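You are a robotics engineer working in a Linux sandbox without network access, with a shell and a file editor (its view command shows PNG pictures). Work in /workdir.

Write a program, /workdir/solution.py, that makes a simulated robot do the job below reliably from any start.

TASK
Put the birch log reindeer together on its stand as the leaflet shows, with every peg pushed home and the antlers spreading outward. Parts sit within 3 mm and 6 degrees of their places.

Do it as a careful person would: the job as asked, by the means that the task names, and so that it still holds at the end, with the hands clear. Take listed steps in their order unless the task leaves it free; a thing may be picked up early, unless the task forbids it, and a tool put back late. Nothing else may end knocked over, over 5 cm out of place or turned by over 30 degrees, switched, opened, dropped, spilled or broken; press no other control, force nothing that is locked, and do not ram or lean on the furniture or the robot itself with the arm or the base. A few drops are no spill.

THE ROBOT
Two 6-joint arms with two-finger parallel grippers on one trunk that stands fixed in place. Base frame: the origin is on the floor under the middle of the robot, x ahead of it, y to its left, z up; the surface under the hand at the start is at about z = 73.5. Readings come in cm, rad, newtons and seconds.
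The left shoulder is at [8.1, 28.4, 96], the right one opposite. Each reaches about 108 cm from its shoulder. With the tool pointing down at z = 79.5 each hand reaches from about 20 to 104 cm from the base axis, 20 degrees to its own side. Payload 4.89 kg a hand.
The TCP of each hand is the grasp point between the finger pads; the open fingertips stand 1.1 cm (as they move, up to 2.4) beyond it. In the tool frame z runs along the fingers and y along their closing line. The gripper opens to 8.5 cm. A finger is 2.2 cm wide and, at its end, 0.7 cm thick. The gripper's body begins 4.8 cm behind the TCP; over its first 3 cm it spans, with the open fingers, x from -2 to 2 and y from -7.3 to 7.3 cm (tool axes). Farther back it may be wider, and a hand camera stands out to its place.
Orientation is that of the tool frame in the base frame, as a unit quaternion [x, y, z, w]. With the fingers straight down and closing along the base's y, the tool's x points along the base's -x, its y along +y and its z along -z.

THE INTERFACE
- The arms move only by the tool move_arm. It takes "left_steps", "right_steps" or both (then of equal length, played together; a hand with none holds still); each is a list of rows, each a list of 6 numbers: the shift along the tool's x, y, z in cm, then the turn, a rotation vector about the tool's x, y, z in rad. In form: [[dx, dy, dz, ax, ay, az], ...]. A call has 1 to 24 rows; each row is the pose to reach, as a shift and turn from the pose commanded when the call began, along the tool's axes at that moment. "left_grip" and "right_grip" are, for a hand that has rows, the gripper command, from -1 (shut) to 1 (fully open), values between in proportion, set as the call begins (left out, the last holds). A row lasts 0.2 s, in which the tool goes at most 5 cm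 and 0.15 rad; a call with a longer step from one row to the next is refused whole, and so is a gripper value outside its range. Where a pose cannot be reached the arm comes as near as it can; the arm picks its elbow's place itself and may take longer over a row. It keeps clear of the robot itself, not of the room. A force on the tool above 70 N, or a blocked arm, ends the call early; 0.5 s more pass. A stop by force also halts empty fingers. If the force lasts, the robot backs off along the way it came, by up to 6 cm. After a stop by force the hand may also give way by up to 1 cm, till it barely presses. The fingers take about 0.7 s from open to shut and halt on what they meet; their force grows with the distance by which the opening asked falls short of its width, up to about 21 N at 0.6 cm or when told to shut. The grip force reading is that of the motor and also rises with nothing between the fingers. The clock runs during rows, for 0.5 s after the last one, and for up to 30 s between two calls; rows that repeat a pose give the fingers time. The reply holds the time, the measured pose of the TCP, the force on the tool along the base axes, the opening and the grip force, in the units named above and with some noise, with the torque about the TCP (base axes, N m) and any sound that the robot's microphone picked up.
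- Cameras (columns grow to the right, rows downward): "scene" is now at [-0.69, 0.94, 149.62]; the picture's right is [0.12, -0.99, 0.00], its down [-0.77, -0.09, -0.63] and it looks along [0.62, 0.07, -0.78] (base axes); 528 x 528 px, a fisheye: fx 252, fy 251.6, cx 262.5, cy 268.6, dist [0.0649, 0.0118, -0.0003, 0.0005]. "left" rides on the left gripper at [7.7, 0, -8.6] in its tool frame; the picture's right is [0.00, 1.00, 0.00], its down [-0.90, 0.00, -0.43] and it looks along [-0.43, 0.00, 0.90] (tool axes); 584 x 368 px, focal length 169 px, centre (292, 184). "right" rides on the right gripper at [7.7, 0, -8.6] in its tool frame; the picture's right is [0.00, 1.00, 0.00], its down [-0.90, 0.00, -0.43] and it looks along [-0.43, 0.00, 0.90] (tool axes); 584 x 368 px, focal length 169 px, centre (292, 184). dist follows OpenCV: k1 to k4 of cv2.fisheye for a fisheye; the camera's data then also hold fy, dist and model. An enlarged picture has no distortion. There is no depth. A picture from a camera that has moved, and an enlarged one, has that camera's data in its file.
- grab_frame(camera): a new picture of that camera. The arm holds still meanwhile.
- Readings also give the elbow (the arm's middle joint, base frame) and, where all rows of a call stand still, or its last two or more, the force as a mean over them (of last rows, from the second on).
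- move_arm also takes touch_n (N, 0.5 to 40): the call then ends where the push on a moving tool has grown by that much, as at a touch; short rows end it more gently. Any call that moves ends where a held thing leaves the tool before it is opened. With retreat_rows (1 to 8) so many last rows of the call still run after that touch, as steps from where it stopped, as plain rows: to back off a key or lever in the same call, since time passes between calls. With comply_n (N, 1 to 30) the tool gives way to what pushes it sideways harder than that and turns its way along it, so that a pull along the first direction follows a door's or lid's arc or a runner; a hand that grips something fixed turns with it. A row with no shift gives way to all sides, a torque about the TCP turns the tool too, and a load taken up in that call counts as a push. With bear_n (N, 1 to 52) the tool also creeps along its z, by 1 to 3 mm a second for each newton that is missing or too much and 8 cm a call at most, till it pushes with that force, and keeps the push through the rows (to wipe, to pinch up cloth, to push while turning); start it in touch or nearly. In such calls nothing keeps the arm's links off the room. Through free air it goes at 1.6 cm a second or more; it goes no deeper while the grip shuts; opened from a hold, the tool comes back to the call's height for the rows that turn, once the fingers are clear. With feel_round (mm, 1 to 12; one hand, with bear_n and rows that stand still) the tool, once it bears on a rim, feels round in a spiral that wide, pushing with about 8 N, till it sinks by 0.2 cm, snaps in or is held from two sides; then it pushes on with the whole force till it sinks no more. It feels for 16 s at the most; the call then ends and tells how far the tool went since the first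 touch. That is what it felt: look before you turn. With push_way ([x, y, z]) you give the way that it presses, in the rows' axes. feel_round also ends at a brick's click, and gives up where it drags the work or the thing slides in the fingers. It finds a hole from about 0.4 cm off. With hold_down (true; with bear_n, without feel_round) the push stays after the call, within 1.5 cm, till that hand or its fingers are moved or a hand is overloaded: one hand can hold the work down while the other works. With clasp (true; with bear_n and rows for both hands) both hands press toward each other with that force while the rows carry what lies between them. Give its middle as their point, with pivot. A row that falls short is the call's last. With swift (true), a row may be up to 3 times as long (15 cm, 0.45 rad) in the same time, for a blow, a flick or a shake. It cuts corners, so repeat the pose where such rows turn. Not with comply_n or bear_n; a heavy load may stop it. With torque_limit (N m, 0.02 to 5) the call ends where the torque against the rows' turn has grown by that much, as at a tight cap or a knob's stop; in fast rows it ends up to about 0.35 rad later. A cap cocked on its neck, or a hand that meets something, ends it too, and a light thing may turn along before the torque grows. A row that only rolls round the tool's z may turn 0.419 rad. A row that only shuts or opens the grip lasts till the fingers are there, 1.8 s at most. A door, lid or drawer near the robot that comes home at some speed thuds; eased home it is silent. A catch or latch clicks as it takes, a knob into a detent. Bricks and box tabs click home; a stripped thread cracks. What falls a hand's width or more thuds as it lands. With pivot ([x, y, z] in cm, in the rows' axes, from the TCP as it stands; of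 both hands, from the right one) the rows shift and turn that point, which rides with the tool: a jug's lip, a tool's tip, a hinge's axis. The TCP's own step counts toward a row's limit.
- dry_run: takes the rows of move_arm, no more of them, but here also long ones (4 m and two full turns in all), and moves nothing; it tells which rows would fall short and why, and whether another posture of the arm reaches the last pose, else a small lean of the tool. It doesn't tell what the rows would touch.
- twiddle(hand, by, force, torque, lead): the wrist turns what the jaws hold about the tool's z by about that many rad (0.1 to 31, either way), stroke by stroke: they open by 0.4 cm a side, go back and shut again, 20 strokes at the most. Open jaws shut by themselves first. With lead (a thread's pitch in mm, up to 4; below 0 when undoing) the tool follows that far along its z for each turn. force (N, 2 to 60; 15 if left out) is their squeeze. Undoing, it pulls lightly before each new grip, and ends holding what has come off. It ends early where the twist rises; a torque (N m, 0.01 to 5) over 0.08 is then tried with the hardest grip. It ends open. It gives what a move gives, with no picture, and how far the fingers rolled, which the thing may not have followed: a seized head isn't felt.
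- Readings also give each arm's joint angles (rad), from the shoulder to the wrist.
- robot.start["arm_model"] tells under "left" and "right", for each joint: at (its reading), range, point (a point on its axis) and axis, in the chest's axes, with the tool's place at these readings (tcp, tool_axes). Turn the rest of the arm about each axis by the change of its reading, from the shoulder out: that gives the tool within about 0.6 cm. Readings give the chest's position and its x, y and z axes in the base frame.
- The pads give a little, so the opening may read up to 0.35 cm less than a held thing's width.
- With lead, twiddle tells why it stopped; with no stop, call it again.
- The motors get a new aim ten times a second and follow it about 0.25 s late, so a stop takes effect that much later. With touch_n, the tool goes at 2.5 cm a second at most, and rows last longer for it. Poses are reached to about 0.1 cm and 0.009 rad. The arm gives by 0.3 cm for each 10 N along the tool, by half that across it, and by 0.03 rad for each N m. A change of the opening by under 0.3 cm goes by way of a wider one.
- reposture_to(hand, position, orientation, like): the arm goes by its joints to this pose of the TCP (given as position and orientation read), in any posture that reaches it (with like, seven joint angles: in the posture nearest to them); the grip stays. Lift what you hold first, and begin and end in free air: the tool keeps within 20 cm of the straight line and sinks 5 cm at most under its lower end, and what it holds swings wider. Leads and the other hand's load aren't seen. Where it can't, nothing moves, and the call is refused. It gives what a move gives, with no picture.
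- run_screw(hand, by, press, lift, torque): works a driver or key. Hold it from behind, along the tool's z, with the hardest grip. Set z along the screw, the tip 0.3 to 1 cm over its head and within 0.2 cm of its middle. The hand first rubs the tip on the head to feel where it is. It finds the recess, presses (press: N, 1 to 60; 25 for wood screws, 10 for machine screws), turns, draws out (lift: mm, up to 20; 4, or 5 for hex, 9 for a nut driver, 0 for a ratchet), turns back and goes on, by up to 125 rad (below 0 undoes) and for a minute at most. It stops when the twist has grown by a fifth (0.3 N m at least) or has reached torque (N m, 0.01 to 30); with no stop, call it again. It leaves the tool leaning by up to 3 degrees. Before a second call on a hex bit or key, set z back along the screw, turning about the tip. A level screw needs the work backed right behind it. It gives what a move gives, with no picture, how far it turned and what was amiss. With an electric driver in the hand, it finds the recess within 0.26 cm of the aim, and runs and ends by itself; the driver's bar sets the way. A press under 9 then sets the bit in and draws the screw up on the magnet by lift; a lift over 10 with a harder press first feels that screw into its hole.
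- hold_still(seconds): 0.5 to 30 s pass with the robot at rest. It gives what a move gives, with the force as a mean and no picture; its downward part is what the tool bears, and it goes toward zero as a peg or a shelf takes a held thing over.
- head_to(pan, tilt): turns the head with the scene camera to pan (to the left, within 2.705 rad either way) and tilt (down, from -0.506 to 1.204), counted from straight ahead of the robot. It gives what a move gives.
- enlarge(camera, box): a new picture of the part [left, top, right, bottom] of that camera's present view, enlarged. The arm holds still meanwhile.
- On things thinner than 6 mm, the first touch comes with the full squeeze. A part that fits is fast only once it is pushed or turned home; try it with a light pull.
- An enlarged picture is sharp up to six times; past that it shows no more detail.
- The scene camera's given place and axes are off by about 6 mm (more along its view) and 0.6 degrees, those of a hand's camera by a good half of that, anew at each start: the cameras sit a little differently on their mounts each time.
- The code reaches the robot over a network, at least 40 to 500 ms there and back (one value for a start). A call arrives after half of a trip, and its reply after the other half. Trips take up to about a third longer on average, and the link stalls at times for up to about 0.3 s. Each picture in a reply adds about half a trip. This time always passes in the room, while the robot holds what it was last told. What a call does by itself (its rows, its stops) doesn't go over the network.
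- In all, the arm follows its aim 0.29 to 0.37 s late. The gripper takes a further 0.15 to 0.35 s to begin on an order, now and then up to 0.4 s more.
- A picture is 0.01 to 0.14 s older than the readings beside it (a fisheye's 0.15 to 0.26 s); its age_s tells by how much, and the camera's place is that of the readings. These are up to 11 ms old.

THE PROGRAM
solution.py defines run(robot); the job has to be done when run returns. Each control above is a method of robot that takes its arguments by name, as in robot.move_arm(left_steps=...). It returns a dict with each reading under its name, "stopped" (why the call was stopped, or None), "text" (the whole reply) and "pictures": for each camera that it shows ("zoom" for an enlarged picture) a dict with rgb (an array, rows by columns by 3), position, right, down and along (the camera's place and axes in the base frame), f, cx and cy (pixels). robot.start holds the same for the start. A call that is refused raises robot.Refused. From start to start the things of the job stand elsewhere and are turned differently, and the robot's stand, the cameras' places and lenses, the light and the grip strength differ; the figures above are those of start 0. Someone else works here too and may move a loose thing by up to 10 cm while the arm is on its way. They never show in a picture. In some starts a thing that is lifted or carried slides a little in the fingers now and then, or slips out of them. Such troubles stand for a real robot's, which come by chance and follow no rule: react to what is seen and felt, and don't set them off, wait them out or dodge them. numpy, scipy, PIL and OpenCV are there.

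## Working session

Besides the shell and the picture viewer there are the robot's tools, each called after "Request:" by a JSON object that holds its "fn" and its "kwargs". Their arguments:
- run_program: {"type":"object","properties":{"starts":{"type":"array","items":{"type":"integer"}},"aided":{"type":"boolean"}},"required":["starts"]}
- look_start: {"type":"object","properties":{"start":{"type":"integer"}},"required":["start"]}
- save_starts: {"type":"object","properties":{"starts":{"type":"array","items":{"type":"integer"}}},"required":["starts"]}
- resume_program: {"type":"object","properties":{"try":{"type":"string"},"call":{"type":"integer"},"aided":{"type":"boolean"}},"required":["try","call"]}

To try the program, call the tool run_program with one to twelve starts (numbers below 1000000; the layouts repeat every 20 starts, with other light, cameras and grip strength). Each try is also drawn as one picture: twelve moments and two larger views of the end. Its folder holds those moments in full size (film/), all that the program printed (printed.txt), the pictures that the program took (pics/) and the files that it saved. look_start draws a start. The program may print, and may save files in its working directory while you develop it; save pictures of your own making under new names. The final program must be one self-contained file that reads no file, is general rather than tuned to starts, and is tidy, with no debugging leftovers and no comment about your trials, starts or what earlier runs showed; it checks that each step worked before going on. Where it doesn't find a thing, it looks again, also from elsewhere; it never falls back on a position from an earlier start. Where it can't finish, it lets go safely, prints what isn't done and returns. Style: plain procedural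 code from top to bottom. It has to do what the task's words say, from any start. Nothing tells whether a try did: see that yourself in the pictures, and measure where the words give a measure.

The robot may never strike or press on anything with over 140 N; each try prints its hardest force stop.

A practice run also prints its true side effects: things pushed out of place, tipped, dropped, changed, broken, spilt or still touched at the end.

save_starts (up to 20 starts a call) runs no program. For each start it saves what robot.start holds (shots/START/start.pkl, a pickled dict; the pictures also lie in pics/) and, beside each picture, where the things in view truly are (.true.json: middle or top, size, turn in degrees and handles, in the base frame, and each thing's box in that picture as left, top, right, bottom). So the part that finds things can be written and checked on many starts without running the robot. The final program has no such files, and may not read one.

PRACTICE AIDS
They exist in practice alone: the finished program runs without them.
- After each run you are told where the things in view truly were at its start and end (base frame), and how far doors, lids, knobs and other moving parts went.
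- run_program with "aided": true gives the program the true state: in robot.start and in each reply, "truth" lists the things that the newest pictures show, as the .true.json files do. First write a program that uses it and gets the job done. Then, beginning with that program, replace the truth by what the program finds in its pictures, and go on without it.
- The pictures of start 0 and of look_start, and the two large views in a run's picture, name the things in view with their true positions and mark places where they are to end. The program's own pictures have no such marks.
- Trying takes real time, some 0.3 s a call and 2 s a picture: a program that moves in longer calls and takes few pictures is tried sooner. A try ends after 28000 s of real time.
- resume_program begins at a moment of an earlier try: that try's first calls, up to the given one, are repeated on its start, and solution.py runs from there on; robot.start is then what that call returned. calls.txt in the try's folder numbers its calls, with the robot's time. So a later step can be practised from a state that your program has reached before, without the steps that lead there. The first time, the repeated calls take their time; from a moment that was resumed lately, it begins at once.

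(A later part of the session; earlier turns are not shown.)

```bash
cd /workdir; cat src/30_vision.py
```

```text
# ---------------------------------------------------------------- outlines in pictures
# A view holds a camera's pose, focal length, centre and size, the bodies that stand in its sight, and its image.
# The poses fitted in a view are given in the frame of its carrier: the base, or the tool that holds the part.


def project(view, points):
    """Pixel places (column, row) of points in a view."""
    local = apply(inverse(view["pose"]), points)
    return local[..., :2] / np.maximum(local[..., 2:], 0.1) * view["f"] + view["centre"]


def in_frame(view, places, border=4):
    return np.all((places > border) & (places < view["size"] - 1 - border), axis=-1)


def read_pixels(image, places):
    places = np.asarray(places, np.float32)
    return cv2.remap(image, places[..., 0], places[..., 1], cv2.INTER_LINEAR, borderMode=cv2.BORDER_REPLICATE)


def outline(form, pose, view):
    """The visible edge points of a shape in its own frame, the way across each edge and the length it stands for."""
    eye = apply(inverse(pose), view["pose"][:3, 3])
    sight = unit(eye - form["points"])
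    first, second = (sight * form["first"]).sum(axis=1), (sight * form["second"]).sum(axis=1)
    keep = np.flatnonzero(np.where(form["sharp"], np.maximum(first, second) > 0.05, first * second < 0))
    keep = keep[in_frame(view, project(view, apply(pose, form["points"][keep])))]
    keep = keep[~hidden(form["points"][keep], eye, form)]
    keep = keep[~covered(apply(pose, form["points"][keep]), view["pose"][:3, 3], view["hiders"])]
    across = np.cross(form["along"][keep], sight[keep])
    length = form["length"][keep] * np.linalg.norm(across, axis=1)
    rounded = np.cross(np.cross(sight[keep], form["first"][keep] + form["second"][keep]), sight[keep])
    return form["points"][keep], unit(np.where(form["sharp"][keep, None], across, rounded)), length


def share_in_sight(form, pose, view):
    """How much of a shape's outline is not hidden by other bodies."""
    return outline(form, pose, view)[2].sum() / (outline(form, pose, dict(view, hiders=[]))[2].sum() + 1e-6)


def edge_normals(view, points, across):
    """Pixel places of edge points, the unit normals of the edges there, and pixels per cm along these."""
    places = project(view, points)
    tangents = np.cross(unit(points - view["pose"][:3, 3]), across)
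    normals = unit(project(view, points + 0.01 * tangents) - places)[:, ::-1] * [1, -1]
    scale = ((project(view, points + 0.01 * across) - places) * normals).sum(axis=1) / 0.01
    return places, normals * np.sign(scale)[:, None], np.abs(scale)


def edge_strength(change):
    """How strong an edge is from the relative change of colour over it; hue counts more than shade."""
    shade = change.mean(axis=-1)
    return np.hypot(shade, 2.5 * np.linalg.norm(change - shade[..., None], axis=-1))


def clearness(strength):
    return strength ** 2 / (strength ** 2 + 0.05 ** 2)


def edges_near(view, places, normals, reach):
    """Edges in the picture along the normals: their distances in pixels and how clear they are (0 to 1)."""
    steps = np.arange(-reach - 2, reach + 3, dtype=float)
    profiles = read_pixels(view["image"], places[:, None] + steps[None, :, None] * normals[:, None])
    strength = edge_strength((profiles[:, 2:] - profiles[:, :-2]) / 2 / (cv2.blur(profiles, (7, 1))[:, 1:-1] + 12))
    before, here, after = strength[:, :-2], strength[:, 1:-1], strength[:, 2:]
    peak = (here >= before) & (here > after)
    distance = steps[2:-2] + np.where(peak, 0.5 * (after - before) / np.maximum(2 * here - before - after, 1e-6), 0)
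    return distance, np.where(peak, clearness(here), 0.0)


def edge_equations(form, pose, view, slack):
    """For each visible edge point: the way to its edge, a weight, the edge's support, its length and the Jacobian."""
    carrier = view["carrier"]
    points, across, length = outline(form, carrier @ pose, view)
    if len(points) < 3:
        return np.zeros((0, 10))
    points, across = apply(pose, points), across @ pose[:3, :3].T
    places, normals, scale = edge_normals(view, apply(carrier, points), across @ carrier[:3, :3].T)
    width = np.maximum(slack * scale, 1.0)[:, None]
    distance, clear = edges_near(view, places, normals, int(min(2.5 * np.median(width), 60)) + 1)
    support = clear * np.exp(-0.5 * (distance / width) ** 2)
    offset = (support ** 2 * distance).sum(axis=1) / ((support ** 2).sum(axis=1) + 1e-12) / scale
    best = support.max(axis=1)
    weight = best * length / 0.3 * (scale / width[:, 0]) ** 2
    return np.c_[offset, weight, best, length, across, np.cross(points - pose[:3, 3], across)]


def fit(form, guess, views, spread, slack=0.3):
    """The pose near a guess at which a shape's outline lies on the views' edges, and how well it does (0 to 1).

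    spread is how far the guess may be off: three shifts and three turns. slack is how far from the outline
    edges are looked for at first.
    """
    firmness = np.diag(1 / np.maximum(np.r_[spread[:3], np.radians(spread[3:])], 1e-5) ** 2)
    pose = guess
    while True:
        for _ in range(3):
            terms = np.vstack([edge_equations(form, pose, view, slack) for view in views])
            if len(terms) < 12:
                return guess, 0.0
            (offset, weight, support, length), jacobian = terms[:, :4].T, terms[:, 4:]
            normal = jacobian.T @ (weight[:, None] * jacobian) + firmness
            pull = jacobian.T @ (weight * offset) - firmness @ change_between(guess, pose)
            pose = nudged(pose, np.linalg.solve(normal, pull))
        if slack <= 0.031:
            return pose, support @ length / length.sum()
        slack = max(0.03, slack * 0.6)


def best_fit(form, guesses, views, spread, slack=0.3):
    return max((fit(form, guess, views, spread, slack) for guess in guesses), key=lambda found: found[1])


def edge_maps(view, point, cell):
    """A view coarsened to about two pixels a cell, with maps of how clear an edge is for eight normals."""
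    depth = apply(inverse(view["pose"]), point)[2]
    scale = min(1.0, 2.5 / cell * depth / view["f"])
    image = cv2.resize(view["image"], None, fx=scale, fy=scale, interpolation=cv2.INTER_AREA)
    level = cv2.blur(image, (5, 5)) + 12
    along_x, along_y = (cv2.Sobel(image, -1, *order, scale=1 / 8) / level for order in ((1, 0), (0, 1)))
    strength = np.array([edge_strength(along_x * np.cos(a) + along_y * np.sin(a)) for a in np.arange(8) * np.pi / 8])
    strongest = strength.max(axis=0) + 1e-6
    maps = clearness(strongest) * (strength / strongest) ** 6
    maps = np.array([cv2.GaussianBlur(cv2.dilate(each, np.ones((3, 3))), (0, 0), 0.8) for each in maps])
    return dict(view, f=view["f"] * scale, centre=(view["centre"] + 0.5) * scale - 0.5,
                size=np.array(image.shape[1::-1])), maps


def slide_outlines(form, poses, view, reach, cell, count):
    """Slides each pose about on its level to where its outline meets the most edges; gives the best few."""
    coarse, maps = edge_maps(view, poses[0][:3, 3], cell)
    span = np.arange(-reach, reach + cell / 2, cell)
    offsets = box(span, span, [0])
    ranked = []
    for pose in poses:
        points, across, length = outline(form, pose, dict(coarse, hiders=[]))
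        if len(points) < 12:
            continue
        sample = np.searchsorted(np.cumsum(length), (np.arange(100) + 0.5) / 100 * length.sum())
        points = apply(pose, points[sample])
        normals = edge_normals(coarse, points, across[sample] @ pose[:3, :3].T)[1]
        layers = np.round(np.arctan2(normals[:, 1], normals[:, 0]) / (np.pi / 8)).astype(int) % 8
        places = project(coarse, offsets[:, None] + points)
        columns, rows = np.moveaxis(np.clip(np.round(places), 0, coarse["size"] - 1).astype(int), -1, 0)
        scores = (maps[layers, rows, columns] * in_frame(coarse, places, 0)).mean(axis=1)
        ranked.append((scores.max(), shift(*offsets[scores.argmax()]) @ pose))
    return [pose for _, pose in sorted(ranked, key=lambda entry: -entry[0])[:count]]


def tinted_spots(view, board, tint, size):
    """Places on and around the board where the picture differs from the ground by a tint, the likeliest first."""
    cell = 0.4
    xs, ys = np.arange(-56, 56, cell), np.arange(-26, 42, cell)
    grid = box(xs, ys, [0.05])
    on_board = over_board(grid).reshape(len(xs), len(ys))
    grid = apply(board, grid)
    places = project(view, grid)
    known = (covered(grid, view["pose"][:3, 3], view["hiders"]) | ~in_frame(view, places)).reshape(on_board.shape)
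    if not np.any(on_board & ~known):
        return []
    colours = read_pixels(view["image"], places.reshape(len(xs), len(ys), 2))
    ground = cv2.medianBlur(colours.clip(0, 255).astype(np.uint8), 45).astype(np.float32)
    ground[on_board] = np.median(colours[on_board & ~known], axis=0)
    red, green, blue = np.moveaxis(np.log((colours + 8) / (ground + 8)), -1, 0)
    likeness = {"bark": np.min([(blue - red) / 0.25, (0.9 - blue + red) / 0.2, (blue + 0.1) / 0.3], axis=0),
                "red": (red - green - 0.15) / 0.4, "dark": -(red + 0.35) / 0.4}[tint].clip(0, 1)
    likeness = likeness * np.where(on_board, 1.0, 0.25) * ~maximum_filter(known, 3)
    likeness = cv2.GaussianBlur(likeness, (0, 0), size / cell / 3)
    peaks = np.flatnonzero((likeness == maximum_filter(likeness, int(2 * size / cell))) & (likeness > 0.04))
    return grid[peaks[np.argsort(-likeness.ravel()[peaks])]]
```

```bash
cd /workdir; cat src/40_arms.py
```

```text
# ---------------------------------------------------------------- the arms

HANDS = ("left", "right")
OTHER = {"left": "right", "right": "left"}
WIDEST = 8.5
CAMERA_PLACE = np.array([7.7, 0.0, -8.7])
CAMERA_AXES = turn(y=-25.56) @ turn(z=90)
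TRAVEL_ROOM = 1.2
SIDE_ROOM = 58.0  # how far from the board's middle the links may swing: a wall may stand beside the table


class Trouble(Exception):
    """A step has not worked."""


def call(job, control, **arguments):
    """Calls a control of the robot and keeps the newest readings."""
    try:
        reply = getattr(job.robot, control)(**arguments)
    except job.robot.Refused as refusal:
        raise Trouble(f"{control} was refused: {refusal}") from refusal
    if "left_position" in reply:
        job.reading = reply
    return reply


def tool_pose(job, hand):
    pose = shift(*job.reading[hand + "_position"])
    pose[:3, :3] = Rotation.from_quat(job.reading[hand + "_orientation"]).as_matrix()
    return pose


def opening(job, hand):
    return job.reading[hand + "_gripper_width"]


def lean(pose):
    """How far a tool is from pointing straight down."""
    return np.degrees(np.arccos(np.clip(-pose[2, 2], -1, 1)))


def fingertip(width):
    """How far the fingertips stand beyond the TCP at an opening."""
    return np.sqrt(5.7 ** 2 - (width / 2 - 0.55) ** 2) - 3.23


def gripper_shape(job, width):
    """The hand with its camera and wrist at an opening."""
    width = round(float(np.clip(width, 0, WIDEST)), 1)
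    if width not in job.grippers:
        half, tip = width / 2, fingertip(width)
        finger = [box((-1.1, 1.1), (half, half + 0.72), (tip - 3.9, tip)),
                  box((-0.9, 0.9), (half + 0.7, half + 1.5), (tip - 4.2, tip - 0.7)),
                  np.vstack([box((-1.95, 1.95), (half + 0.1, half + 1.7), [tip - 3.9]),
                             box((-1.95, 1.95), (0.6, min(half + 4.5, 7.3)), (tip - 7.3, -8.0))])]
        hand = [box((-2, 2), (-3, 3), (-8, -4.8)), turned_wood((4.3, -7.8), (4.8, -30), sides=12),
                box((3.5, 9.3), (-1.6, 1.6), (-13, -8.9))]
        job.grippers[width] = shape(finger + [piece * [1, -1, 1] for piece in finger] + hand, spacing=0.2)
    return job.grippers[width]


def things(job, *left_out):
    """The things that stand where they were last seen, as bodies (shape, pose)."""
    return [(job.kinds[name].form, pose) for name, pose in job.poses.items() if name not in left_out]


def hand_bodies(job, hand, pose=None):
    """A hand and what it holds, where it is or at a pose."""
    pose = tool_pose(job, hand) if pose is None else pose
    bodies = [(gripper_shape(job, opening(job, hand)), pose)]
    if job.held and job.held.hand == hand:
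        bodies.append((job.kinds[job.held.name].form, pose @ job.held.pose))
    return bodies


def room(job, movers, bodies):
    """The least gap between bodies that move and the others, the table included."""
    lowest = min(apply(pose, form["corners"])[:, 2].min() for form, pose in movers)
    return room_between(movers, bodies, min(2.0, lowest - TABLE_HEIGHT))


def read_arm(start, hand):
    """An arm's joints in the base frame."""
    model = start["arm_model"][hand]
    chest = shift(*start["chest position"])
    chest[:3, :3] = np.transpose(start["chest axes"])
    tool = shift(*model["tcp"])
    tool[:3, :3] = Rotation.from_matrix(np.transpose(model["tool_axes"])).as_matrix()
    return SimpleNamespace(at=np.array(model["at"]), limits=np.array(model["range"]), tool=chest @ tool,
                           points=apply(chest, model["point"]), axes=unit(np.array(model["axis"])) @ chest[:3, :3].T)


def arm_posture(arm, joints):
    """The tool's pose and each joint's point and axis at these joint angles."""
    motion, points, axes = np.eye(4), [], []
    for point, axis, angle in zip(arm.points, arm.axes, joints - arm.at):
        points.append(apply(motion, point))
        axes.append(motion[:3, :3] @ axis)
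        step = turn(*np.degrees(angle * axis))
        motion = motion @ placed_at(step, point - step[:3, :3] @ point)
    return motion @ arm.tool, np.array(points), np.array(axes)


def joints_for(arm, joints, target):
    """The joint angles next to the given ones that put the tool at a pose, or None."""
    for _ in range(25):
        tool, points, axes = arm_posture(arm, joints)
        miss = change_between(tool, target) * [1, 1, 1, 30, 30, 30]
        if np.linalg.norm(miss) < 0.2:
            return joints
        jacobian = np.c_[np.cross(axes, tool[:3, 3] - points), 30 * axes].T
        step = jacobian.T @ np.linalg.solve(jacobian @ jacobian.T + 2 * np.eye(6), miss)
        joints = joints + step / max(1.0, np.abs(step).max() / 0.4)
    return None


def posture_is_free(job, arm, joints, bodies):
    """Whether joint angles keep off their limits and the wrist's dead point, and the links off bodies and walls."""
    moving = arm.limits[:, 1] > arm.limits[:, 0]
    if np.any(moving & ((joints < arm.limits[:, 0] + 0.1) | (joints > arm.limits[:, 1] - 0.1))):
        return False
    _, points, axes = arm_posture(arm, joints)
    if np.linalg.norm(np.cross(axes[4], axes[6])) < 0.35:
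        return False
    corners = [points[3], points[4], points[5], points[5] + axes[5] * ((points[6] - points[5]) @ axes[5])]
    links = np.vstack([np.linspace(a, b, 6) for a, b in zip(corners, corners[1:])])
    if "board" in job.poses and np.abs(apply(inverse(job.poses["board"]), links)[:, 0]).max() > SIDE_ROOM:
        return False
    return links[:, 2].min() > TABLE_HEIGHT + 9 and all(
        room_for_points(apply(inverse(pose), links), form, 8.0) > 7.0 for form, pose in bodies)


def in_reach(job, hand, pose, bodies):
    """Whether an arm can hold its tool at a pose."""
    arm = job.arms[hand]
    joints = joints_for(arm, arm.at, pose)
    if joints is None:
        return False
    return posture_is_free(job, arm, np.r_[joints[:-1], (joints[-1] + np.pi) % (2 * np.pi) - np.pi], bodies)


def leg_of_way(start, end, step, twist, long_way=False):
    """Poses from one to another, at most a step (cm) and a twist (rad) apart, easing in and out."""
    change = change_between(start, end)
    if long_way:
        change[3:] -= 2 * np.pi * unit(change[3:])
    count = int(np.ceil(max(1.5 * np.linalg.norm(change[:3]) / step, np.linalg.norm(change[3:]) / twist, 1)))
    return [nudged(start, np.r_[change[:3] * part ** 2 * (3 - 2 * part), change[3:] * part])
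            for part in np.arange(1, count + 1) / count]


def way_is_free(job, hand, legs):
    """Whether a hand, its load and its arm pass all things along legs (start, end, long way, room needed)."""
    arm, joints = job.arms[hand], np.array(job.reading[hand + "_joint angles"])
    bodies = things(job) + hand_bodies(job, OTHER[hand])
    for start, end, long_way, needed in legs:
        for pose in leg_of_way(start, end, 2.0, 0.2, long_way):
            joints = joints_for(arm, joints, pose)
            if joints is None or not posture_is_free(job, arm, joints, bodies):
                return False
            if room(job, hand_bodies(job, hand, pose), bodies) < needed:
                return False
    return True


def robot_agrees(job, hand, poses):
    """Whether the robot itself expects to reach these poses one after another."""
    rows = [np.zeros(6)]
    for i in np.unique(np.linspace(0, len(poses) - 1, 12).round().astype(int)):
        row = as_row(inverse(tool_pose(job, hand)) @ poses[i])
        if np.linalg.norm(row[3:] - rows[-1][3:]) > np.pi:
            row[3:] -= 2 * np.pi * unit(row[3:])
        rows.append(row)
    return "fall short" not in call(job, "dry_run", **{hand + "_steps": np.array(rows[1:]).tolist()})["text"]


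def find_way(job, hand, target, onward=None):
    """Poses that take a hand to a target clear of all things, straight or over the top; None if there are none."""
    start = tool_pose(job, hand)
    bodies = things(job) + hand_bodies(job, OTHER[hand])
    leaving, arriving = (min(TRAVEL_ROOM, room(job, hand_bodies(job, hand, pose), bodies) - 0.1) for pose in (start, target))
    distance, twist = apart(start, target)
    if arriving < 0.1:
        return None
    for long_way in (False, True) if twist > 20 else (False,):
        ways = [[(start, target, long_way, min(leaving, arriving) if distance < 3 and twist < 20 else TRAVEL_ROOM)]]
        for rise in (0, 4, 9, 15, 24):
            height = max(start[2, 3], target[2, 3]) + rise
            up, over = (placed_at(pose, [pose[0, 3], pose[1, 3], height]) for pose in (start, target))
            ways.append([(start, up, False, leaving), (up, over, long_way, TRAVEL_ROOM), (over, target, False, arriving)])
        for legs in ways:
            if way_is_free(job, hand, legs):
                poses = [pose for a, b, around, _ in legs for pose in leg_of_way(a, b, 4.5, 0.14, around)]
                if distance < 3 and twist < 20 and onward is None:
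                    return poses
                if robot_agrees(job, hand, poses + ([] if onward is None else [onward])):
                    return poses
                break
    return None


def follow(job, hand, poses, **options):
    """Moves a hand through poses; gives the reason if it was stopped on the way."""
    poses = [tool_pose(job, hand)] + poses
    for first in range(0, len(poses) - 1, 20):
        rows = [as_row(inverse(poses[first]) @ pose).tolist() for pose in poses[first + 1:first + 21]]
        stopped = call(job, "move_arm", **{hand + "_steps": rows}, **options)["stopped"]
        if stopped:
            return stopped
    return None


def slide(job, hand, target, step=1.0, **options):
    """Moves a hand straight to a pose near by; gives the reason if it was stopped."""
    poses = leg_of_way(tool_pose(job, hand), target, step, 0.08)
    return follow(job, hand, poses, **options)


def set_opening(job, hand, width):
    """Opens or shuts the fingers where the hand stands."""
    if width == 0 or abs(opening(job, hand) - width) > 0.15:
        grip = float(np.clip(2 * width / WIDEST - 1, -1, 1))
        call(job, "move_arm", **{hand + "_steps": [[0.0] * 6], hand + "_grip": grip})


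def check_hold(job):
    """Makes sure that the part in hand is still between the fingers."""
    held = job.held
    if held and opening(job, held.hand) < min(held.width - 0.45, 0.6 * held.width + 0.1) + 0.15 * (held.width < 1):
        job.held = None
        raise Trouble(f"the {held.name} has left the fingers")


def take_way(job, hand, poses):
    stopped = follow(job, hand, poses)
    check_hold(job)
    if stopped or apart(tool_pose(job, hand), poses[-1])[0] > 1.0:
        raise Trouble(f"the {hand} hand did not get to its place: {stopped or 'it fell short'}")


def travel(job, hand, target):
    poses = find_way(job, hand, target)
    if poses is None:
        raise Trouble(f"there is no free way for the {hand} hand")
    take_way(job, hand, poses)


def park(job, hand):
    """Takes a hand up and out to its own side, out of the other's way and the head camera's sight."""
    side = 1 if hand == "left" else -1
    out = max(32, 40 + side * job.poses["board"][1, 3]) if "board" in job.poses else 32
    place = shift(46, side * out, 109) @ DOWN
    if apart(tool_pose(job, hand), place)[0] > 2:
        travel(job, hand, place)
```

```bash
cd /workdir; cat src/50_looking.py
```

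```text
# ---------------------------------------------------------------- looking

CLEAR = 0.62
SURE = 0.55
LIKELY = 0.45
ON_LEVEL = (1.0, 1.0, 0, 0, 0, 10)
LYING = (1.0, 1.0, 0.1, 3, 3, 10)
SEATED = (0.1, 0.1, 0.1, 3, 3, 3)


def camera_axes(shot):
    axes = np.eye(4)
    axes[:3, :3] = Rotation.from_matrix(np.c_[shot["right"], shot["down"], shot["along"]]).as_matrix()
    return axes


def blind_view(job, camera, pose):
    """A camera's whole view from a pose, without an image."""
    shot = job.robot.start["pictures"][camera]
    return {"pose": pose, "f": shot["f"], "centre": np.array([shot["cx"], shot["cy"]]) - 0.5,
            "size": np.array(shot["rgb"].shape[1::-1]), "hiders": [], "carrier": np.eye(4)}


def pixel_box(job, camera, points):
    """The part of a camera's picture that shows some points."""
    if camera == "scene":
        view = blind_view(job, camera, job.head)
        bent = job.robot.start["pictures"]["scene"].get("dist", np.zeros(4))
        local = apply(inverse(job.head), points)
        angle = np.arctan2(np.linalg.norm(local[:, :2], axis=1), local[:, 2])[:, None]
        places = view["centre"] + view["f"] * unit(local[:, :2]) * angle * np.polyval(np.r_[bent[::-1], 1], angle ** 2)
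    else:
        view = blind_view(job, camera, tool_pose(job, camera) @ job.mounts[camera])
        places = project(view, points)
    low, high = places.min(axis=0), places.max(axis=0)
    half = view["size"] / 2 * np.clip(((high - low) / view["size"]).max(), 1 / 6, 1)
    middle = np.clip((low + high) / 2, half, view["size"] - half)
    return [int(value) for value in np.r_[middle - half, middle + half]]


def picture(job, camera, points=None):
    """A new view from a camera, enlarged around some points if these are given."""
    if camera != "scene" and job.settled is not job.reading:
        job.settled = call(job, "hold_still", seconds=0.5)
    if points is not None:
        shot = call(job, "enlarge", camera=camera, box=pixel_box(job, camera, points))["pictures"]["zoom"]
    elif camera == "scene":
        middle = job.robot.start["pictures"]["scene"]["rgb"].shape[0] / 2
        shot = call(job, "enlarge", camera=camera, box=[int(middle * part) for part in (0.4, 0.4, 1.6, 1.6)])["pictures"]["zoom"]
    else:
        shot = call(job, "grab_frame", camera=camera)["pictures"][camera]
    view = {"image": cv2.GaussianBlur(shot["rgb"].astype(np.float32), (0, 0), 0.9), "f": shot["f"],
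            "centre": np.array([shot["cx"], shot["cy"]]) - 0.5, "size": np.array(shot["rgb"].shape[1::-1]),
            "carrier": np.eye(4), "hiders": [(gripper_shape(job, opening(job, hand)), tool_pose(job, hand))
                                             for hand in HANDS]}
    if camera == "scene":
        job.head = view["pose"] = job.head_error @ placed_at(camera_axes(shot), shot["position"])
    else:
        view["tool"] = placed_at(camera_axes(shot) @ inverse(CAMERA_AXES), job.reading[camera + "_position"])
        view["pose"] = view["tool"] @ job.mounts[camera]
    return view


def around(job, name, pose, margin):
    """The corners of a box around a thing at a pose."""
    corners = job.kinds[name].form["corners"]
    return apply(pose, box(*np.c_[corners.min(axis=0) - margin, corners.max(axis=0) + margin]))


def views_of(job, name, views):
    """Views in which all else that is known may hide a thing."""
    others = things(job, name)
    if job.held and job.held.name != name:
        others = others + hand_bodies(job, job.held.hand)[1:]
    return [dict(view, hiders=view["hiders"] + others) for view in views]


def refit(job, name, views, spread, slack=0.3, enough=LIKELY):
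    """Corrects a thing's pose from views; tells whether it was seen there."""
    form, views = job.kinds[name].form, views_of(job, name, views)
    pose, score = fit(form, job.poses[name], views, spread, slack)
    if score < CLEAR + 0.05:
        wider = fit(form, job.poses[name], views, spread, 2.2 * slack)
        pose, score = wider if wider[1] > score + 0.03 else (pose, score)
    if score >= enough:
        job.poses[name] = pose
    return score >= enough


def floor_under(job, point):
    """The height of the stand, the board or the table at a place."""
    stand, board = job.poses["stand"], job.poses["board"]
    if height_over(job.kinds["stand"].form, apply(inverse(stand), [point]) * [1, 1, 0] - 1.0 * UP)[0] < 0:
        return stand[2, 3]
    return board[2, 3] - BOARD_THICKNESS * (not over_board(apply(inverse(board), point)))


def recognise(job, name, view, point):
    """The pose in which a loose part best explains a view around a point, and its score."""
    sort = job.kinds[name]
    view, = views_of(job, name, [view])
    reach = max(3.0, 0.7 * sort.form["radius"])
    floors = {floor_under(job, place) for place in point + ring(reach, sides=8)}
    best = (None, 0.0)
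    for rests, spread in ((sort.rests[:1], ON_LEVEL), (sort.rests[1:], LYING)):
        for floor in sorted(floors, reverse=True):
            if not rests or best[1] >= CLEAR:
                break
            poses = [shift(*point[:2], floor) @ spin @ rest for rest in rests for spin in spins(36)]
            for guess in slide_outlines(sort.form, poses, view, reach, reach / 10, 6):
                pose, score = fit(sort.form, guess, [view], spread, reach / 10)
                if score > best[1] + 0.02 and abs(floor_under(job, apply(pose, sort.middle)) - floor) < 0.1 \
                        and share_in_sight(sort.form, pose, view) > 0.5:
                    best = (pose, score)
    return best


def seek_with(job, name, camera, tries):
    """Enlarges the spots of a camera's view that have a part's tint; gives poses it may lie in, the likeliest first."""
    sort = job.kinds[name]
    wide, = views_of(job, name, [picture(job, camera)])
    height, size = (sort.rests[0] @ shift(*sort.middle))[2, 3], sort.form["radius"]
    found = []
    for spot in tinted_spots(wide, job.poses["board"], sort.tint, min(size, 4.0))[:tries]:
        eye = wide["pose"][:3, 3]
        point = spot + (eye - spot) * height / (eye[2] - spot[2])
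        close = picture(job, camera, point + box(*[(-size - 1, size + 1)] * 2, (-2, 2)))
        found.append(recognise(job, name, close, point))
        if found[-1][1] >= CLEAR:
            break
    return [pose for pose, score in sorted(found, key=lambda entry: -entry[1]) if score >= LIKELY]


def nearer_hand(point):
    return "left" if point[1] > 0 else "right"


def look_down_on(job, hand, point, distance=11.0):
    """Brings a hand's camera over a point, turning the hand as little as it can."""
    now = tool_pose(job, hand)
    heading = np.degrees(np.arctan2(-now[1, 0], -now[0, 0]))
    for rise, twist in product((0, 6, 14), (0, 45, -45, 90, -90, 135, -135, 180)):
        pose = shift(*point) @ turn(z=heading + twist) @ DOWN @ shift(-1.0, 0, -distance - rise)
        bodies = things(job)
        if in_reach(job, hand, pose, bodies) and room(job, hand_bodies(job, hand, pose), bodies) > TRAVEL_ROOM + 0.2:
            poses = find_way(job, hand, pose)
            if poses:
                return take_way(job, hand, poses)
    raise Trouble(f"the {hand} hand finds no place to look from")


def find_fixtures(job):
    """Finds the stand, the board with its holders and the leaflet with the head camera."""
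    top = TABLE_HEIGHT + BOARD_THICKNESS + STAND_HEIGHT

    def locate(name, poses, view, reach):
        form = job.kinds[name].form
        guesses = slide_outlines(form, poses, view, reach, 0.6, 3)
        pose, score = best_fit(form, guesses, [view], ON_LEVEL, 0.6) if guesses else (None, 0.0)
        if score >= LIKELY:
            job.poses[name] = pose
        return score >= LIKELY

    for pan, tilt in ((0.0, 1.0), (0.4, 0.95), (-0.4, 0.95), (0.0, 0.75)):
        job.poses.clear()
        call(job, "head_to", pan=pan, tilt=tilt)
        call(job, "hold_still", seconds=0.5)
        view = picture(job, "scene")
        eye, sight = view["pose"][:3, 3], view["pose"][:3, 2]
        middle = shift(*eye + sight * (top - eye[2]) / sight[2])
        if not locate("stand", [middle @ spin for spin in spins(36)[:18]], view, 27):
            continue
        under = job.poses["stand"] @ shift(z=-STAND_HEIGHT)
        if not locate("board", [under @ turn(z=a + b) for a in (0, 180) for b in range(-6, 7, 3)], view, 12):
            continue
        if locate("leaflet", [job.poses["board"] @ shift(y=16) @ turn(z=a) for a in range(-15, 16, 3)], view, 9):
            job.poses["stand"] = most_like(job.poses["stand"], job.poses["board"], job.kinds["stand"].alike)
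            return
    raise Trouble("the stand, the board and the leaflet are not all to be seen")


def most_like(pose, model, alike):
    """Of the poses in which a thing looks the same, the one that is turned most like a model."""
    return min((pose @ each for each in alike), key=lambda each: apart(each, model)[1])


def sight_holes(job, hand):
    """Views of the stand from several poses of a hand, each with the pixel places of the four holes."""
    stand = job.kinds["stand"].form
    hole = shape([box(*[(-0.01, 0.01)] * 3)], [(ring(0.41), UP)])
    side = 1 if hand == "left" else -1
    sightings = []
    for twist, tilt, point in ((0, 0, (-2, 0, 19)), (0, 25, (-1, 0, 11)), (70, 0, (0, 0, 8)), (0, -22, (0, 0, 11)),
                               (-70, 0, (-1, 0, 10)), (0, 0, (-2, -20 * side, 10))):
        pose = shift(*job.poses["stand"][:3, 3]) @ turn(z=twist) @ turn(y=tilt) @ DOWN @ inverse(shift(*point))
        poses = find_way(job, hand, pose)
        if poses is None:
            continue
        take_way(job, hand, poses)
        view = picture(job, hand, apply(job.poses["stand"], ring(1) * [10, 6.5, 0]))
        guesses = slide_outlines(stand, [job.poses["stand"]], view, 2.7, 0.3, 1)
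        if not guesses:
            continue
        seen = fit(stand, guesses[0], [view], (1, 1, 0.5, 0, 0, 2), 0.3)[0]
        holes = [fit(hole, seen @ shift(*place), [view], (0.2, 0.2, 0, 0, 0, 0), 0.08) for place in LEG_HOLES]
        if min(score for _, score in holes) >= LIKELY:
            sightings.append((hand, view, np.array([project(view, found[:3, 3]) for found, _ in holes])))
    if len(sightings) < 4:
        raise Trouble(f"the {hand} camera has not seen the stand's holes often enough")
    return sightings


def calibrate(job):
    """Finds how the hand cameras sit on their mounts, and with that where the stand truly is."""
    sightings = []
    for hand in HANDS:
        sightings += sight_holes(job, hand)
        park(job, hand)

    def unpack(values):
        mounts = {hand: job.mounts[hand] @ from_row(values[6 * i:6 * i + 6]) for i, hand in enumerate(HANDS)}
        return mounts, nudged(job.poses["stand"], np.r_[values[12:15], 0, 0, values[15]])

    def misses(values):
        mounts, stand = unpack(values)
        seen = [project(dict(view, pose=view["tool"] @ mounts[hand]), apply(stand, LEG_HOLES)) - places
                for hand, view, places in sightings]
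        return np.r_[np.ravel(seen), values[:12] * np.tile([1, 1, 1, 30, 30, 30], 2)]

    solution = least_squares(misses, np.zeros(16), loss="soft_l1")
    if np.median(np.abs(solution.fun)) > 1.0:
        raise Trouble("the hand cameras' views of the stand do not agree")
    job.mounts, stand = unpack(solution.x)
    job.head_error = stand @ inverse(job.poses["stand"])
    job.poses = {name: job.head_error @ pose for name, pose in job.poses.items()}


def measure_fixtures(job):
    """Measures the board and the leaflet with the hand cameras, and corrects the head camera by the board."""
    views = []
    for hand, side in zip(HANDS, (1, -1)):
        look_down_on(job, hand, job.poses["stand"][:3, 3] + [0, 20 * side, 0], 20.0)
        views.append(picture(job, hand))
        park(job, hand)
    for name in ("board", "leaflet"):
        form, guess = job.kinds[name].form, job.poses[name]
        guesses = [pose for view in views for pose in slide_outlines(form, [guess], view, 2.4, 0.3, 1)]
        job.poses[name], score = best_fit(form, guesses + [guess], views_of(job, name, views), ON_LEVEL, 0.6)
        if score < LIKELY:
            raise Trouble(f"the hand cameras cannot make out the {name}")
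    board, wide = job.poses["board"], views_of(job, "board", [picture(job, "scene")])
    seen, score = fit(job.kinds["board"].form, board, wide, (0.7, 0.7, 0.7, 0.7, 0.7, 0.7), 0.8)
    if score >= LIKELY:
        job.head_error = board @ inverse(seen) @ job.head_error


def watch(job, hand, seat, bodies, hiders, own_eye=None):
    """Brings a hand to where its camera sees a seat and the most of some bodies, across another eye's sight."""
    point = bodies[0][1][:3, 3]
    side = 1 if hand == "left" else -1
    now, standing = tool_pose(job, hand), things(job) + hiders
    offers = []
    for spin, across, (out, down) in product(spins(18), (1, -1), ((20, 5), (23, 10))):
        pose = shift(*point) @ spin @ DOWN @ inverse(shift(-2, across * out, down))
        away = unit(pose[:2, 3] - point[:2])
        if side * away[1] < -0.1 or apart(pose, now)[1] > 125:
            continue
        view = blind_view(job, hand, pose @ job.mounts[hand])
        seen = 1.0 if (inverse(seat) @ view["pose"])[2, 3] > 0 else 0.1
        for form, at in bodies:
            others = [body for body in standing + bodies if body[1] is not at]
            seen *= outline(form, at, dict(view, hiders=others))[2].sum() + 1
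        if own_eye is not None:
            seen *= np.sin(np.radians(angle_between(own_eye - point, view["pose"][:3, 3] - point))) ** 2
        offers.append((np.log(seen + 1e-6) + 0.3 * side * away[1] - 0.02 * out - 0.002 * apart(pose, now)[1], pose))
    for _, pose in sorted(offers, key=lambda offer: -offer[0]):
        if in_reach(job, hand, pose, standing) and room(job, hand_bodies(job, hand, pose), standing) > 1.8:
            poses = find_way(job, hand, pose)
            if poses:
                return take_way(job, hand, poses)
    raise Trouble(f"the {hand} hand finds no place to watch from")
```

```bash
cd /workdir; cat src/60_handling.py
```

```text
# ---------------------------------------------------------------- handling

IN_HAND = (0.4, 0.1, 0.5, 3, 8, 3)
FLAT_IN_HAND = (0.4, 0, 0.5, 0, 8, 0)
HOVER = 1.3


def seat_of(job, name):
    """Where a part belongs: on its host as last seen, and square with the stand."""
    step = job.steps[name]
    return placed_at(planned_pose(job, name), (job.poses[step.host] @ step.seat)[:3, 3])


def planned_pose(job, name):
    """Where a thing stands in the finished reindeer."""
    if name == "stand":
        return job.poses["stand"]
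    return planned_pose(job, job.steps[name].host) @ job.steps[name].seat


def home_of(job, name):
    """A part's seat in the board's holders, if it has one."""
    home = job.steps[name].home
    return None if home is None else job.poses["board"] @ home


def seats_for(job, name):
    """The seats that a part can be in by now."""
    host = job.steps[name].host
    seats = [seat_of(job, name) if host == "stand" or host in job.mounted else None, home_of(job, name)]
    return [seat for seat in seats if seat is not None]


def seat_it_is_in(job, name):
    """The holder or the place on the reindeer that a part's peg is in, or None if it lies loose."""
    for seat in seats_for(job, name):
        distance, twist = apart(most_like(job.poses[name], seat, job.kinds[name].alike), seat)
        if distance < job.kinds[name].peg and twist < 20:
            return seat
    return None


def free_opening(job, pose, width, gaps, bodies, needed):
    """The widest opening with which the fingers come to a pose and go from it clear of the bodies, or None."""
    if room(job, [(gripper_shape(job, width), pose)], bodies) < needed:
        return None
    for gap in gaps:
        hand = gripper_shape(job, width + 2 * gap)
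        if all(room(job, [(hand, pose @ shift(z=-back))], bodies) >= needed for back in (0, 1, 2, 3.5, 5)):
            return min(width + 2 * gap, WIDEST)
    return None


def grasps_on(job, name):
    """All ways to take a part as it lies: (cost, tool pose in the part's frame, width)."""
    pose = job.poses[name]
    floor = floor_under(job, pose[:3, 3])
    for (grip, width, depth, rank), pitch, swap in product(job.kinds[name].grips, range(-180, 180, 15), spins(2)):
        grasp = grip @ turn(y=pitch) @ swap
        tilt = lean(pose @ grasp)
        if tilt < 62 and abs((pose @ grasp)[2, 1]) < 0.75:
            tips = apply(pose @ grasp, box((-1.1, 1.1), (-width / 2 - 0.72, width / 2 + 0.72), [depth]))
            short = max(0.0, floor + 0.2 - tips[:, 2].min()) / np.cos(np.radians(tilt))
            if short < depth + 0.7:
                yield rank + (tilt / 20) ** 2 + 0.3 * short, grasp @ shift(z=depth - short - fingertip(width)), width


def plans_for(job, hand, name, seat):
    """Ways for a hand to take a part and put it into a seat, the best first: (grasp, width, opening, alike turn)."""
    sort, pose, now = job.kinds[name], job.poses[name], tool_pose(job, hand)
    others = things(job, name)
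    seats = np.array([seat @ each for each in sort.alike])
    offers = []
    for cost, grasp, width in grasps_on(job, name):
        cost += apart(now, pose @ grasp)[1] / 200
        for i in np.flatnonzero((seats @ grasp)[:, 2, 2] < -np.cos(np.radians(62))):
            ending = seats[i] @ grasp
            offers.append((cost + (lean(ending) / 20) ** 2 + apart(ending, DOWN)[1] / 200, grasp, width, i))
    offers.sort(key=lambda offer: offer[0])
    for needed in (0.3, 0.12):
        openings = {}
        for _, grasp, width, i in offers[:1500]:
            if id(grasp) not in openings:
                start = pose @ grasp
                wide = free_opening(job, start, width, (1.1, 0.7, 0.35), others, needed)
                itself = wide and room_between([(gripper_shape(job, width + 0.5), start)], [(sort.form, pose)]) > 0
                openings[id(grasp)] = wide if itself and in_reach(job, hand, start, others) else None
            ending = seats[i] @ grasp
            if openings[id(grasp)] and free_opening(job, ending, width, (0.3,), others, needed) \
                    and in_reach(job, hand, ending, others):
                yield grasp, width, openings.pop(id(grasp)), sort.alike[i]
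                openings[id(grasp)] = None


def look_at_part(job, hand, name, earlier=()):
    """Measures a part that is to be taken; gives the view, or None if the part is not where it was."""
    view = picture(job, hand, around(job, name, job.poses[name], 1.0))
    seated = seat_it_is_in(job, name) is not None
    if earlier:
        spread = (0.3, 0.3, 0.1, 3, 3, 5)
        alone = fit(job.kinds[name].form, job.poses[name], views_of(job, name, [view]), (0.1, 0.1, 0, 0, 0, 1), 0.15)
        return view if alone[1] >= LIKELY and refit(job, name, [*earlier, view], spread, 0.15) else None
    if seated:
        return view if refit(job, name, [view], (0.4, 0.4, 0, 2, 2, 2), 0.4) else None
    pose, score = recognise(job, name, view, apply(job.poses[name], job.kinds[name].middle))
    if score < SURE:
        return None
    job.poses[name] = pose
    return view


def whereabouts(job, name):
    """Poses that a part may be in: as last seen and near there, in its seats, and wherever a camera finds it."""
    last = job.poses.pop(name, None)
    if last is not None:
        yield last
        yield from seek_with(job, name, nearer_hand(last[:3, 3]), 2)
    yield from seats_for(job, name)
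    for hand in HANDS:
        park(job, hand)
    yield from seek_with(job, name, "scene", 5)
    for x, y in product((-10, 10, -30, 30), (-10, 8)):
        point = apply(job.poses["board"], [x, y, 0])
        park(job, OTHER[nearer_hand(point)])
        look_down_on(job, nearer_hand(point), point, 26.0)
        yield from seek_with(job, name, nearer_hand(point), 3)


def close_in_on(job, name):
    """Finds a part and measures it and its neighbours from close above. Gives the hand that looks and its view."""
    form = job.kinds[name].form
    for pose in whereabouts(job, name):
        job.poses[name], hand = pose, nearer_hand(pose[:3, 3])
        park(job, OTHER[hand])
        look_down_on(job, hand, apply(pose, job.kinds[name].middle))
        view = look_at_part(job, hand, name)
        if view is None:
            del job.poses[name]
            continue
        near = [other for other in job.steps if other in job.poses and other != name and seat_it_is_in(job, other) is None
                and room_between([(form, job.poses[name])], [(job.kinds[other].form, job.poses[other])], 9) < 9]
        for other in near:
            refit(job, other, [picture(job, hand, around(job, other, job.poses[other], 2.0))], ON_LEVEL, 0.5, SURE)
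        return hand, view
    raise Trouble(f"the {name} is nowhere to be seen")


def pick(job, name, seat):
    """Takes a part so that it can go into a seat, and lifts it clear."""
    sort = job.kinds[name]
    hand, *views = close_in_on(job, name)
    for count, (grasp, width, wide, alike) in enumerate(plans_for(job, hand, name, seat)):
        set_opening(job, hand, wide)
        poses = find_way(job, hand, job.poses[name] @ grasp @ shift(z=-5), job.poses[name] @ grasp)
        if poses or count > 8:
            break
    else:
        poses = None
    if not poses:
        raise Trouble(f"the {hand} hand has no way to take the {name}")
    take_way(job, hand, poses)
    if look_at_part(job, hand, name, views) is None:
        raise Trouble(f"the {name} has moved")
    stopped = slide(job, hand, job.poses[name] @ grasp, touch_n=5)
    if stopped or look_at_part(job, hand, name, views) is None:
        slide(job, hand, tool_pose(job, hand) @ shift(z=-5))
        raise Trouble(f"the fingers did not get round the {name}: {stopped or 'it has moved'}")
    holder = seat_it_is_in(job, name)
    set_opening(job, hand, 0)
    if abs(opening(job, hand) - width + 0.1) > 0.35:
        set_opening(job, hand, wide)
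        slide(job, hand, tool_pose(job, hand) @ shift(z=-5))
        raise Trouble(f"the fingers did not close on the {name} as they should")
    tool = tool_pose(job, hand)
    job.held = SimpleNamespace(hand=hand, name=name, width=width, pose=inverse(grasp), alike=alike,
                               taken=job.poses.pop(name))
    if holder is not None:
        slide(job, hand, shift(*holder[:3, 2] * (sort.peg + HOVER)) @ tool, 0.5, touch_n=10)
    slide(job, hand, shift(z=2.0) @ tool_pose(job, hand), touch_n=10)
    check_hold(job)


def measure_held(job, views):
    """Measures how the part sits in the fingers, from views of its own hand's camera and the other's."""
    held = job.held
    form = job.kinds[held.name].form
    carried = [dict(view, carrier=views[0]["tool"]) for view in views_of(job, held.name, views)]
    spread = FLAT_IN_HAND if held.width < 1 else IN_HAND
    pose, score = fit(form, held.pose, carried, spread)
    if score < SURE or apart(pose, held.pose)[0] > 0.3:
        slips = [shift(x, 0, z) @ shift(z=1) @ turn(y=pitch) @ shift(z=-1) @ held.pose
                 for x, z, pitch in product((-0.6, 0, 0.6), (0, 0.8), (-14, 0, 14))]
        pose, score = max((pose, score), best_fit(form, slips, carried, spread, 0.4), key=lambda found: found[1])
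    if score < LIKELY - 0.05:
        raise Trouble(f"the {held.name} cannot be made out in the fingers")
    held.pose = pose


def settle_at(job, hand, target):
    """Moves a hand to a pose near by, and again while the arm's play leaves it beside that pose."""
    for _ in range(4):
        if slide(job, hand, target, 0.4, touch_n=3) or apart(tool_pose(job, hand), target)[0] < 0.055:
            return


def push_home(job, seat, host=None):
    """Lines the held part up with a seat by sight and pushes it in; draws it back and tries anew if it catches.

    seat gives the seat's pose from what is known now. A host is measured at each look, as it has some play.
    """
    held = job.held
    hand, name, peg, outward = held.hand, held.name, job.kinds[held.name].peg, seat()[:3, 2]

    def tool_at(height, beside=(0, 0)):
        return seat() @ shift(*beside, height) @ held.alike @ inverse(held.pose)

    def part():
        return tool_pose(job, hand) @ held.pose @ inverse(held.alike)

    def height():
        return (inverse(seat()) @ part())[2, 3]

    def push_to(end, force, aside=0.0):
        start, way = tool_pose(job, hand), np.arange(0.1, max(height() - end, 0.1) + 0.05, 0.1)
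        follow(job, hand, [shift(*aside - outward * depth) @ start for depth in way], touch_n=force)

    def look(may_have_slid=True):
        points = np.vstack([around(job, name, part(), 0.6), apply(seat(), box((-2, 2), (-2, 2), (-2, 0)))])
        views = [picture(job, camera, points) for camera in (hand, OTHER[hand])]
        check_hold(job)
        if may_have_slid:
            measure_held(job, views)
        if host and not refit(job, host, views, SEATED, 0.2, LIKELY - 0.1):
            raise Trouble(f"the {host} is not where it was")

    def push_down():
        for beside in [(0, 0), (0, 0), *ring(0.07, sides=4)[:, :2]]:
            settle_at(job, hand, tool_at(peg + 0.25, beside))
            push_to(-0.3, 6.0)
            if height() < peg - 0.3:
                break
        look()

    def push_sideways():
        """Such a push would tip the reindeer before it is felt, so it goes by sight, and keeps the head straight."""
        settle_at(job, hand, tool_at(peg + 0.2))
        across = np.cross(UP, outward)
        for stage in (peg - 0.45, 0.5, -0.1, -0.1):
            astray = (planned_pose(job, name) - part())[:3, 3] @ across if host and stage <= 0.5 else 0.0
            push_to(stage, 2.0, np.clip(astray, -0.15, 0.15) * across)
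            look(may_have_slid=stage > 0.5)
            if not 0.08 < height() < max(stage, 0.15) + 0.15:
                break

    travel(job, hand, tool_at(peg + HOVER + 0.7))
    own_hand, load = hand_bodies(job, hand)
    watch(job, OTHER[hand], seat(), [load] + ([(job.kinds[host].form, job.poses[host])] if host else []), [own_hand],
          (tool_pose(job, hand) @ job.mounts[hand])[:3, 3])
    for _ in range(10):
        for _ in range(4):
            look()
            distance, twist = apart(tool_pose(job, hand), tool_at(peg + HOVER))
            if distance < 0.9 and twist < 3:
                break
            travel(job, hand, tool_at(peg + HOVER))
        if outward[2] > 0.5:
            push_down()
        else:
            push_sideways()
        if height() < 0.12:
            return
        slide(job, hand, shift(*outward * (peg + HOVER - height())) @ tool_pose(job, hand), 0.5)
        check_hold(job)
    raise Trouble(f"the {name} does not go in")


def let_go(job):
    """Opens the fingers as far as there is room and draws the hand back."""
    held = job.held
    tool = tool_pose(job, held.hand)
    wide = free_opening(job, tool, held.width, (0.8, 0.5), things(job), 0.1) or held.width + 0.6
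    set_opening(job, held.hand, wide)
    job.poses[held.name], job.held = tool @ held.pose, None
    slide(job, held.hand, tool @ shift(z=-5.5), touch_n=5)


def set_down(job):
    """Lowers the part in hand onto a free spot of the board, turned as it was taken, and lets go."""
    held = job.held
    side = -1 if held.hand == "left" else 1
    taken = held.taken @ inverse(held.pose) if lean(held.taken @ inverse(held.pose)) < 62 else tool_pose(job, held.hand)
    for x, y in product((22, 16, 28, 36), (0, -15, -8, 8)):
        tool = placed_at(taken, apply(job.poses["board"], [side * x, y, 0]))
        lowest = min(apply(pose, form["corners"])[:, 2].min() for form, pose in hand_bodies(job, held.hand, tool))
        tool = shift(z=job.poses["board"][2, 3] + 2.2 - lowest) @ tool
        if all(room_between(hand_bodies(job, held.hand, shift(z=-down) @ tool), things(job, "board"), 4) > 3 for down in (0, 2)) \
                and room(job, hand_bodies(job, held.hand, tool), things(job)) > 1.9:
            poses = find_way(job, held.hand, tool)
            if poses:
                take_way(job, held.hand, poses)
                slide(job, held.hand, shift(z=-3.5) @ tool, 0.4, touch_n=3)
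                break
    let_go(job)


def put_back(job):
    """Frees the hand: the part goes back into its holder if it has one, or else onto the board."""
    name = job.held.name
    try:
        if home_of(job, name) is None:
            return set_down(job)
        push_home(job, lambda: home_of(job, name))
        let_go(job)
    except Trouble as trouble:
        print(f"While putting the {name} back: {trouble}.")
        if job.held:
            set_down(job)


def sits_right(job, name):
    """Whether both hand cameras, as they stand, show a part to be home on its host."""
    host, last = job.steps[name].host, job.poses[name]
    views = [picture(job, camera, around(job, name, seat_of(job, name), 1.5)) for camera in HANDS]
    if host != "stand":
        refit(job, host, views, SEATED, 0.2)
    job.poses[name] = seat = seat_of(job, name)
    play, sway = {"body": (0.1, 3), "nose": (0.02, 0)}.get(name, (0.01, 3))
    if not refit(job, name, views, np.r_[play + 0.2 * np.abs(seat[:3, 2]), sway, sway, sway], 0.25):
        job.poses[name] = last
        return False
    distance, twist = apart(job.poses[name], seat)
    return distance < 0.2 and twist < 6
```

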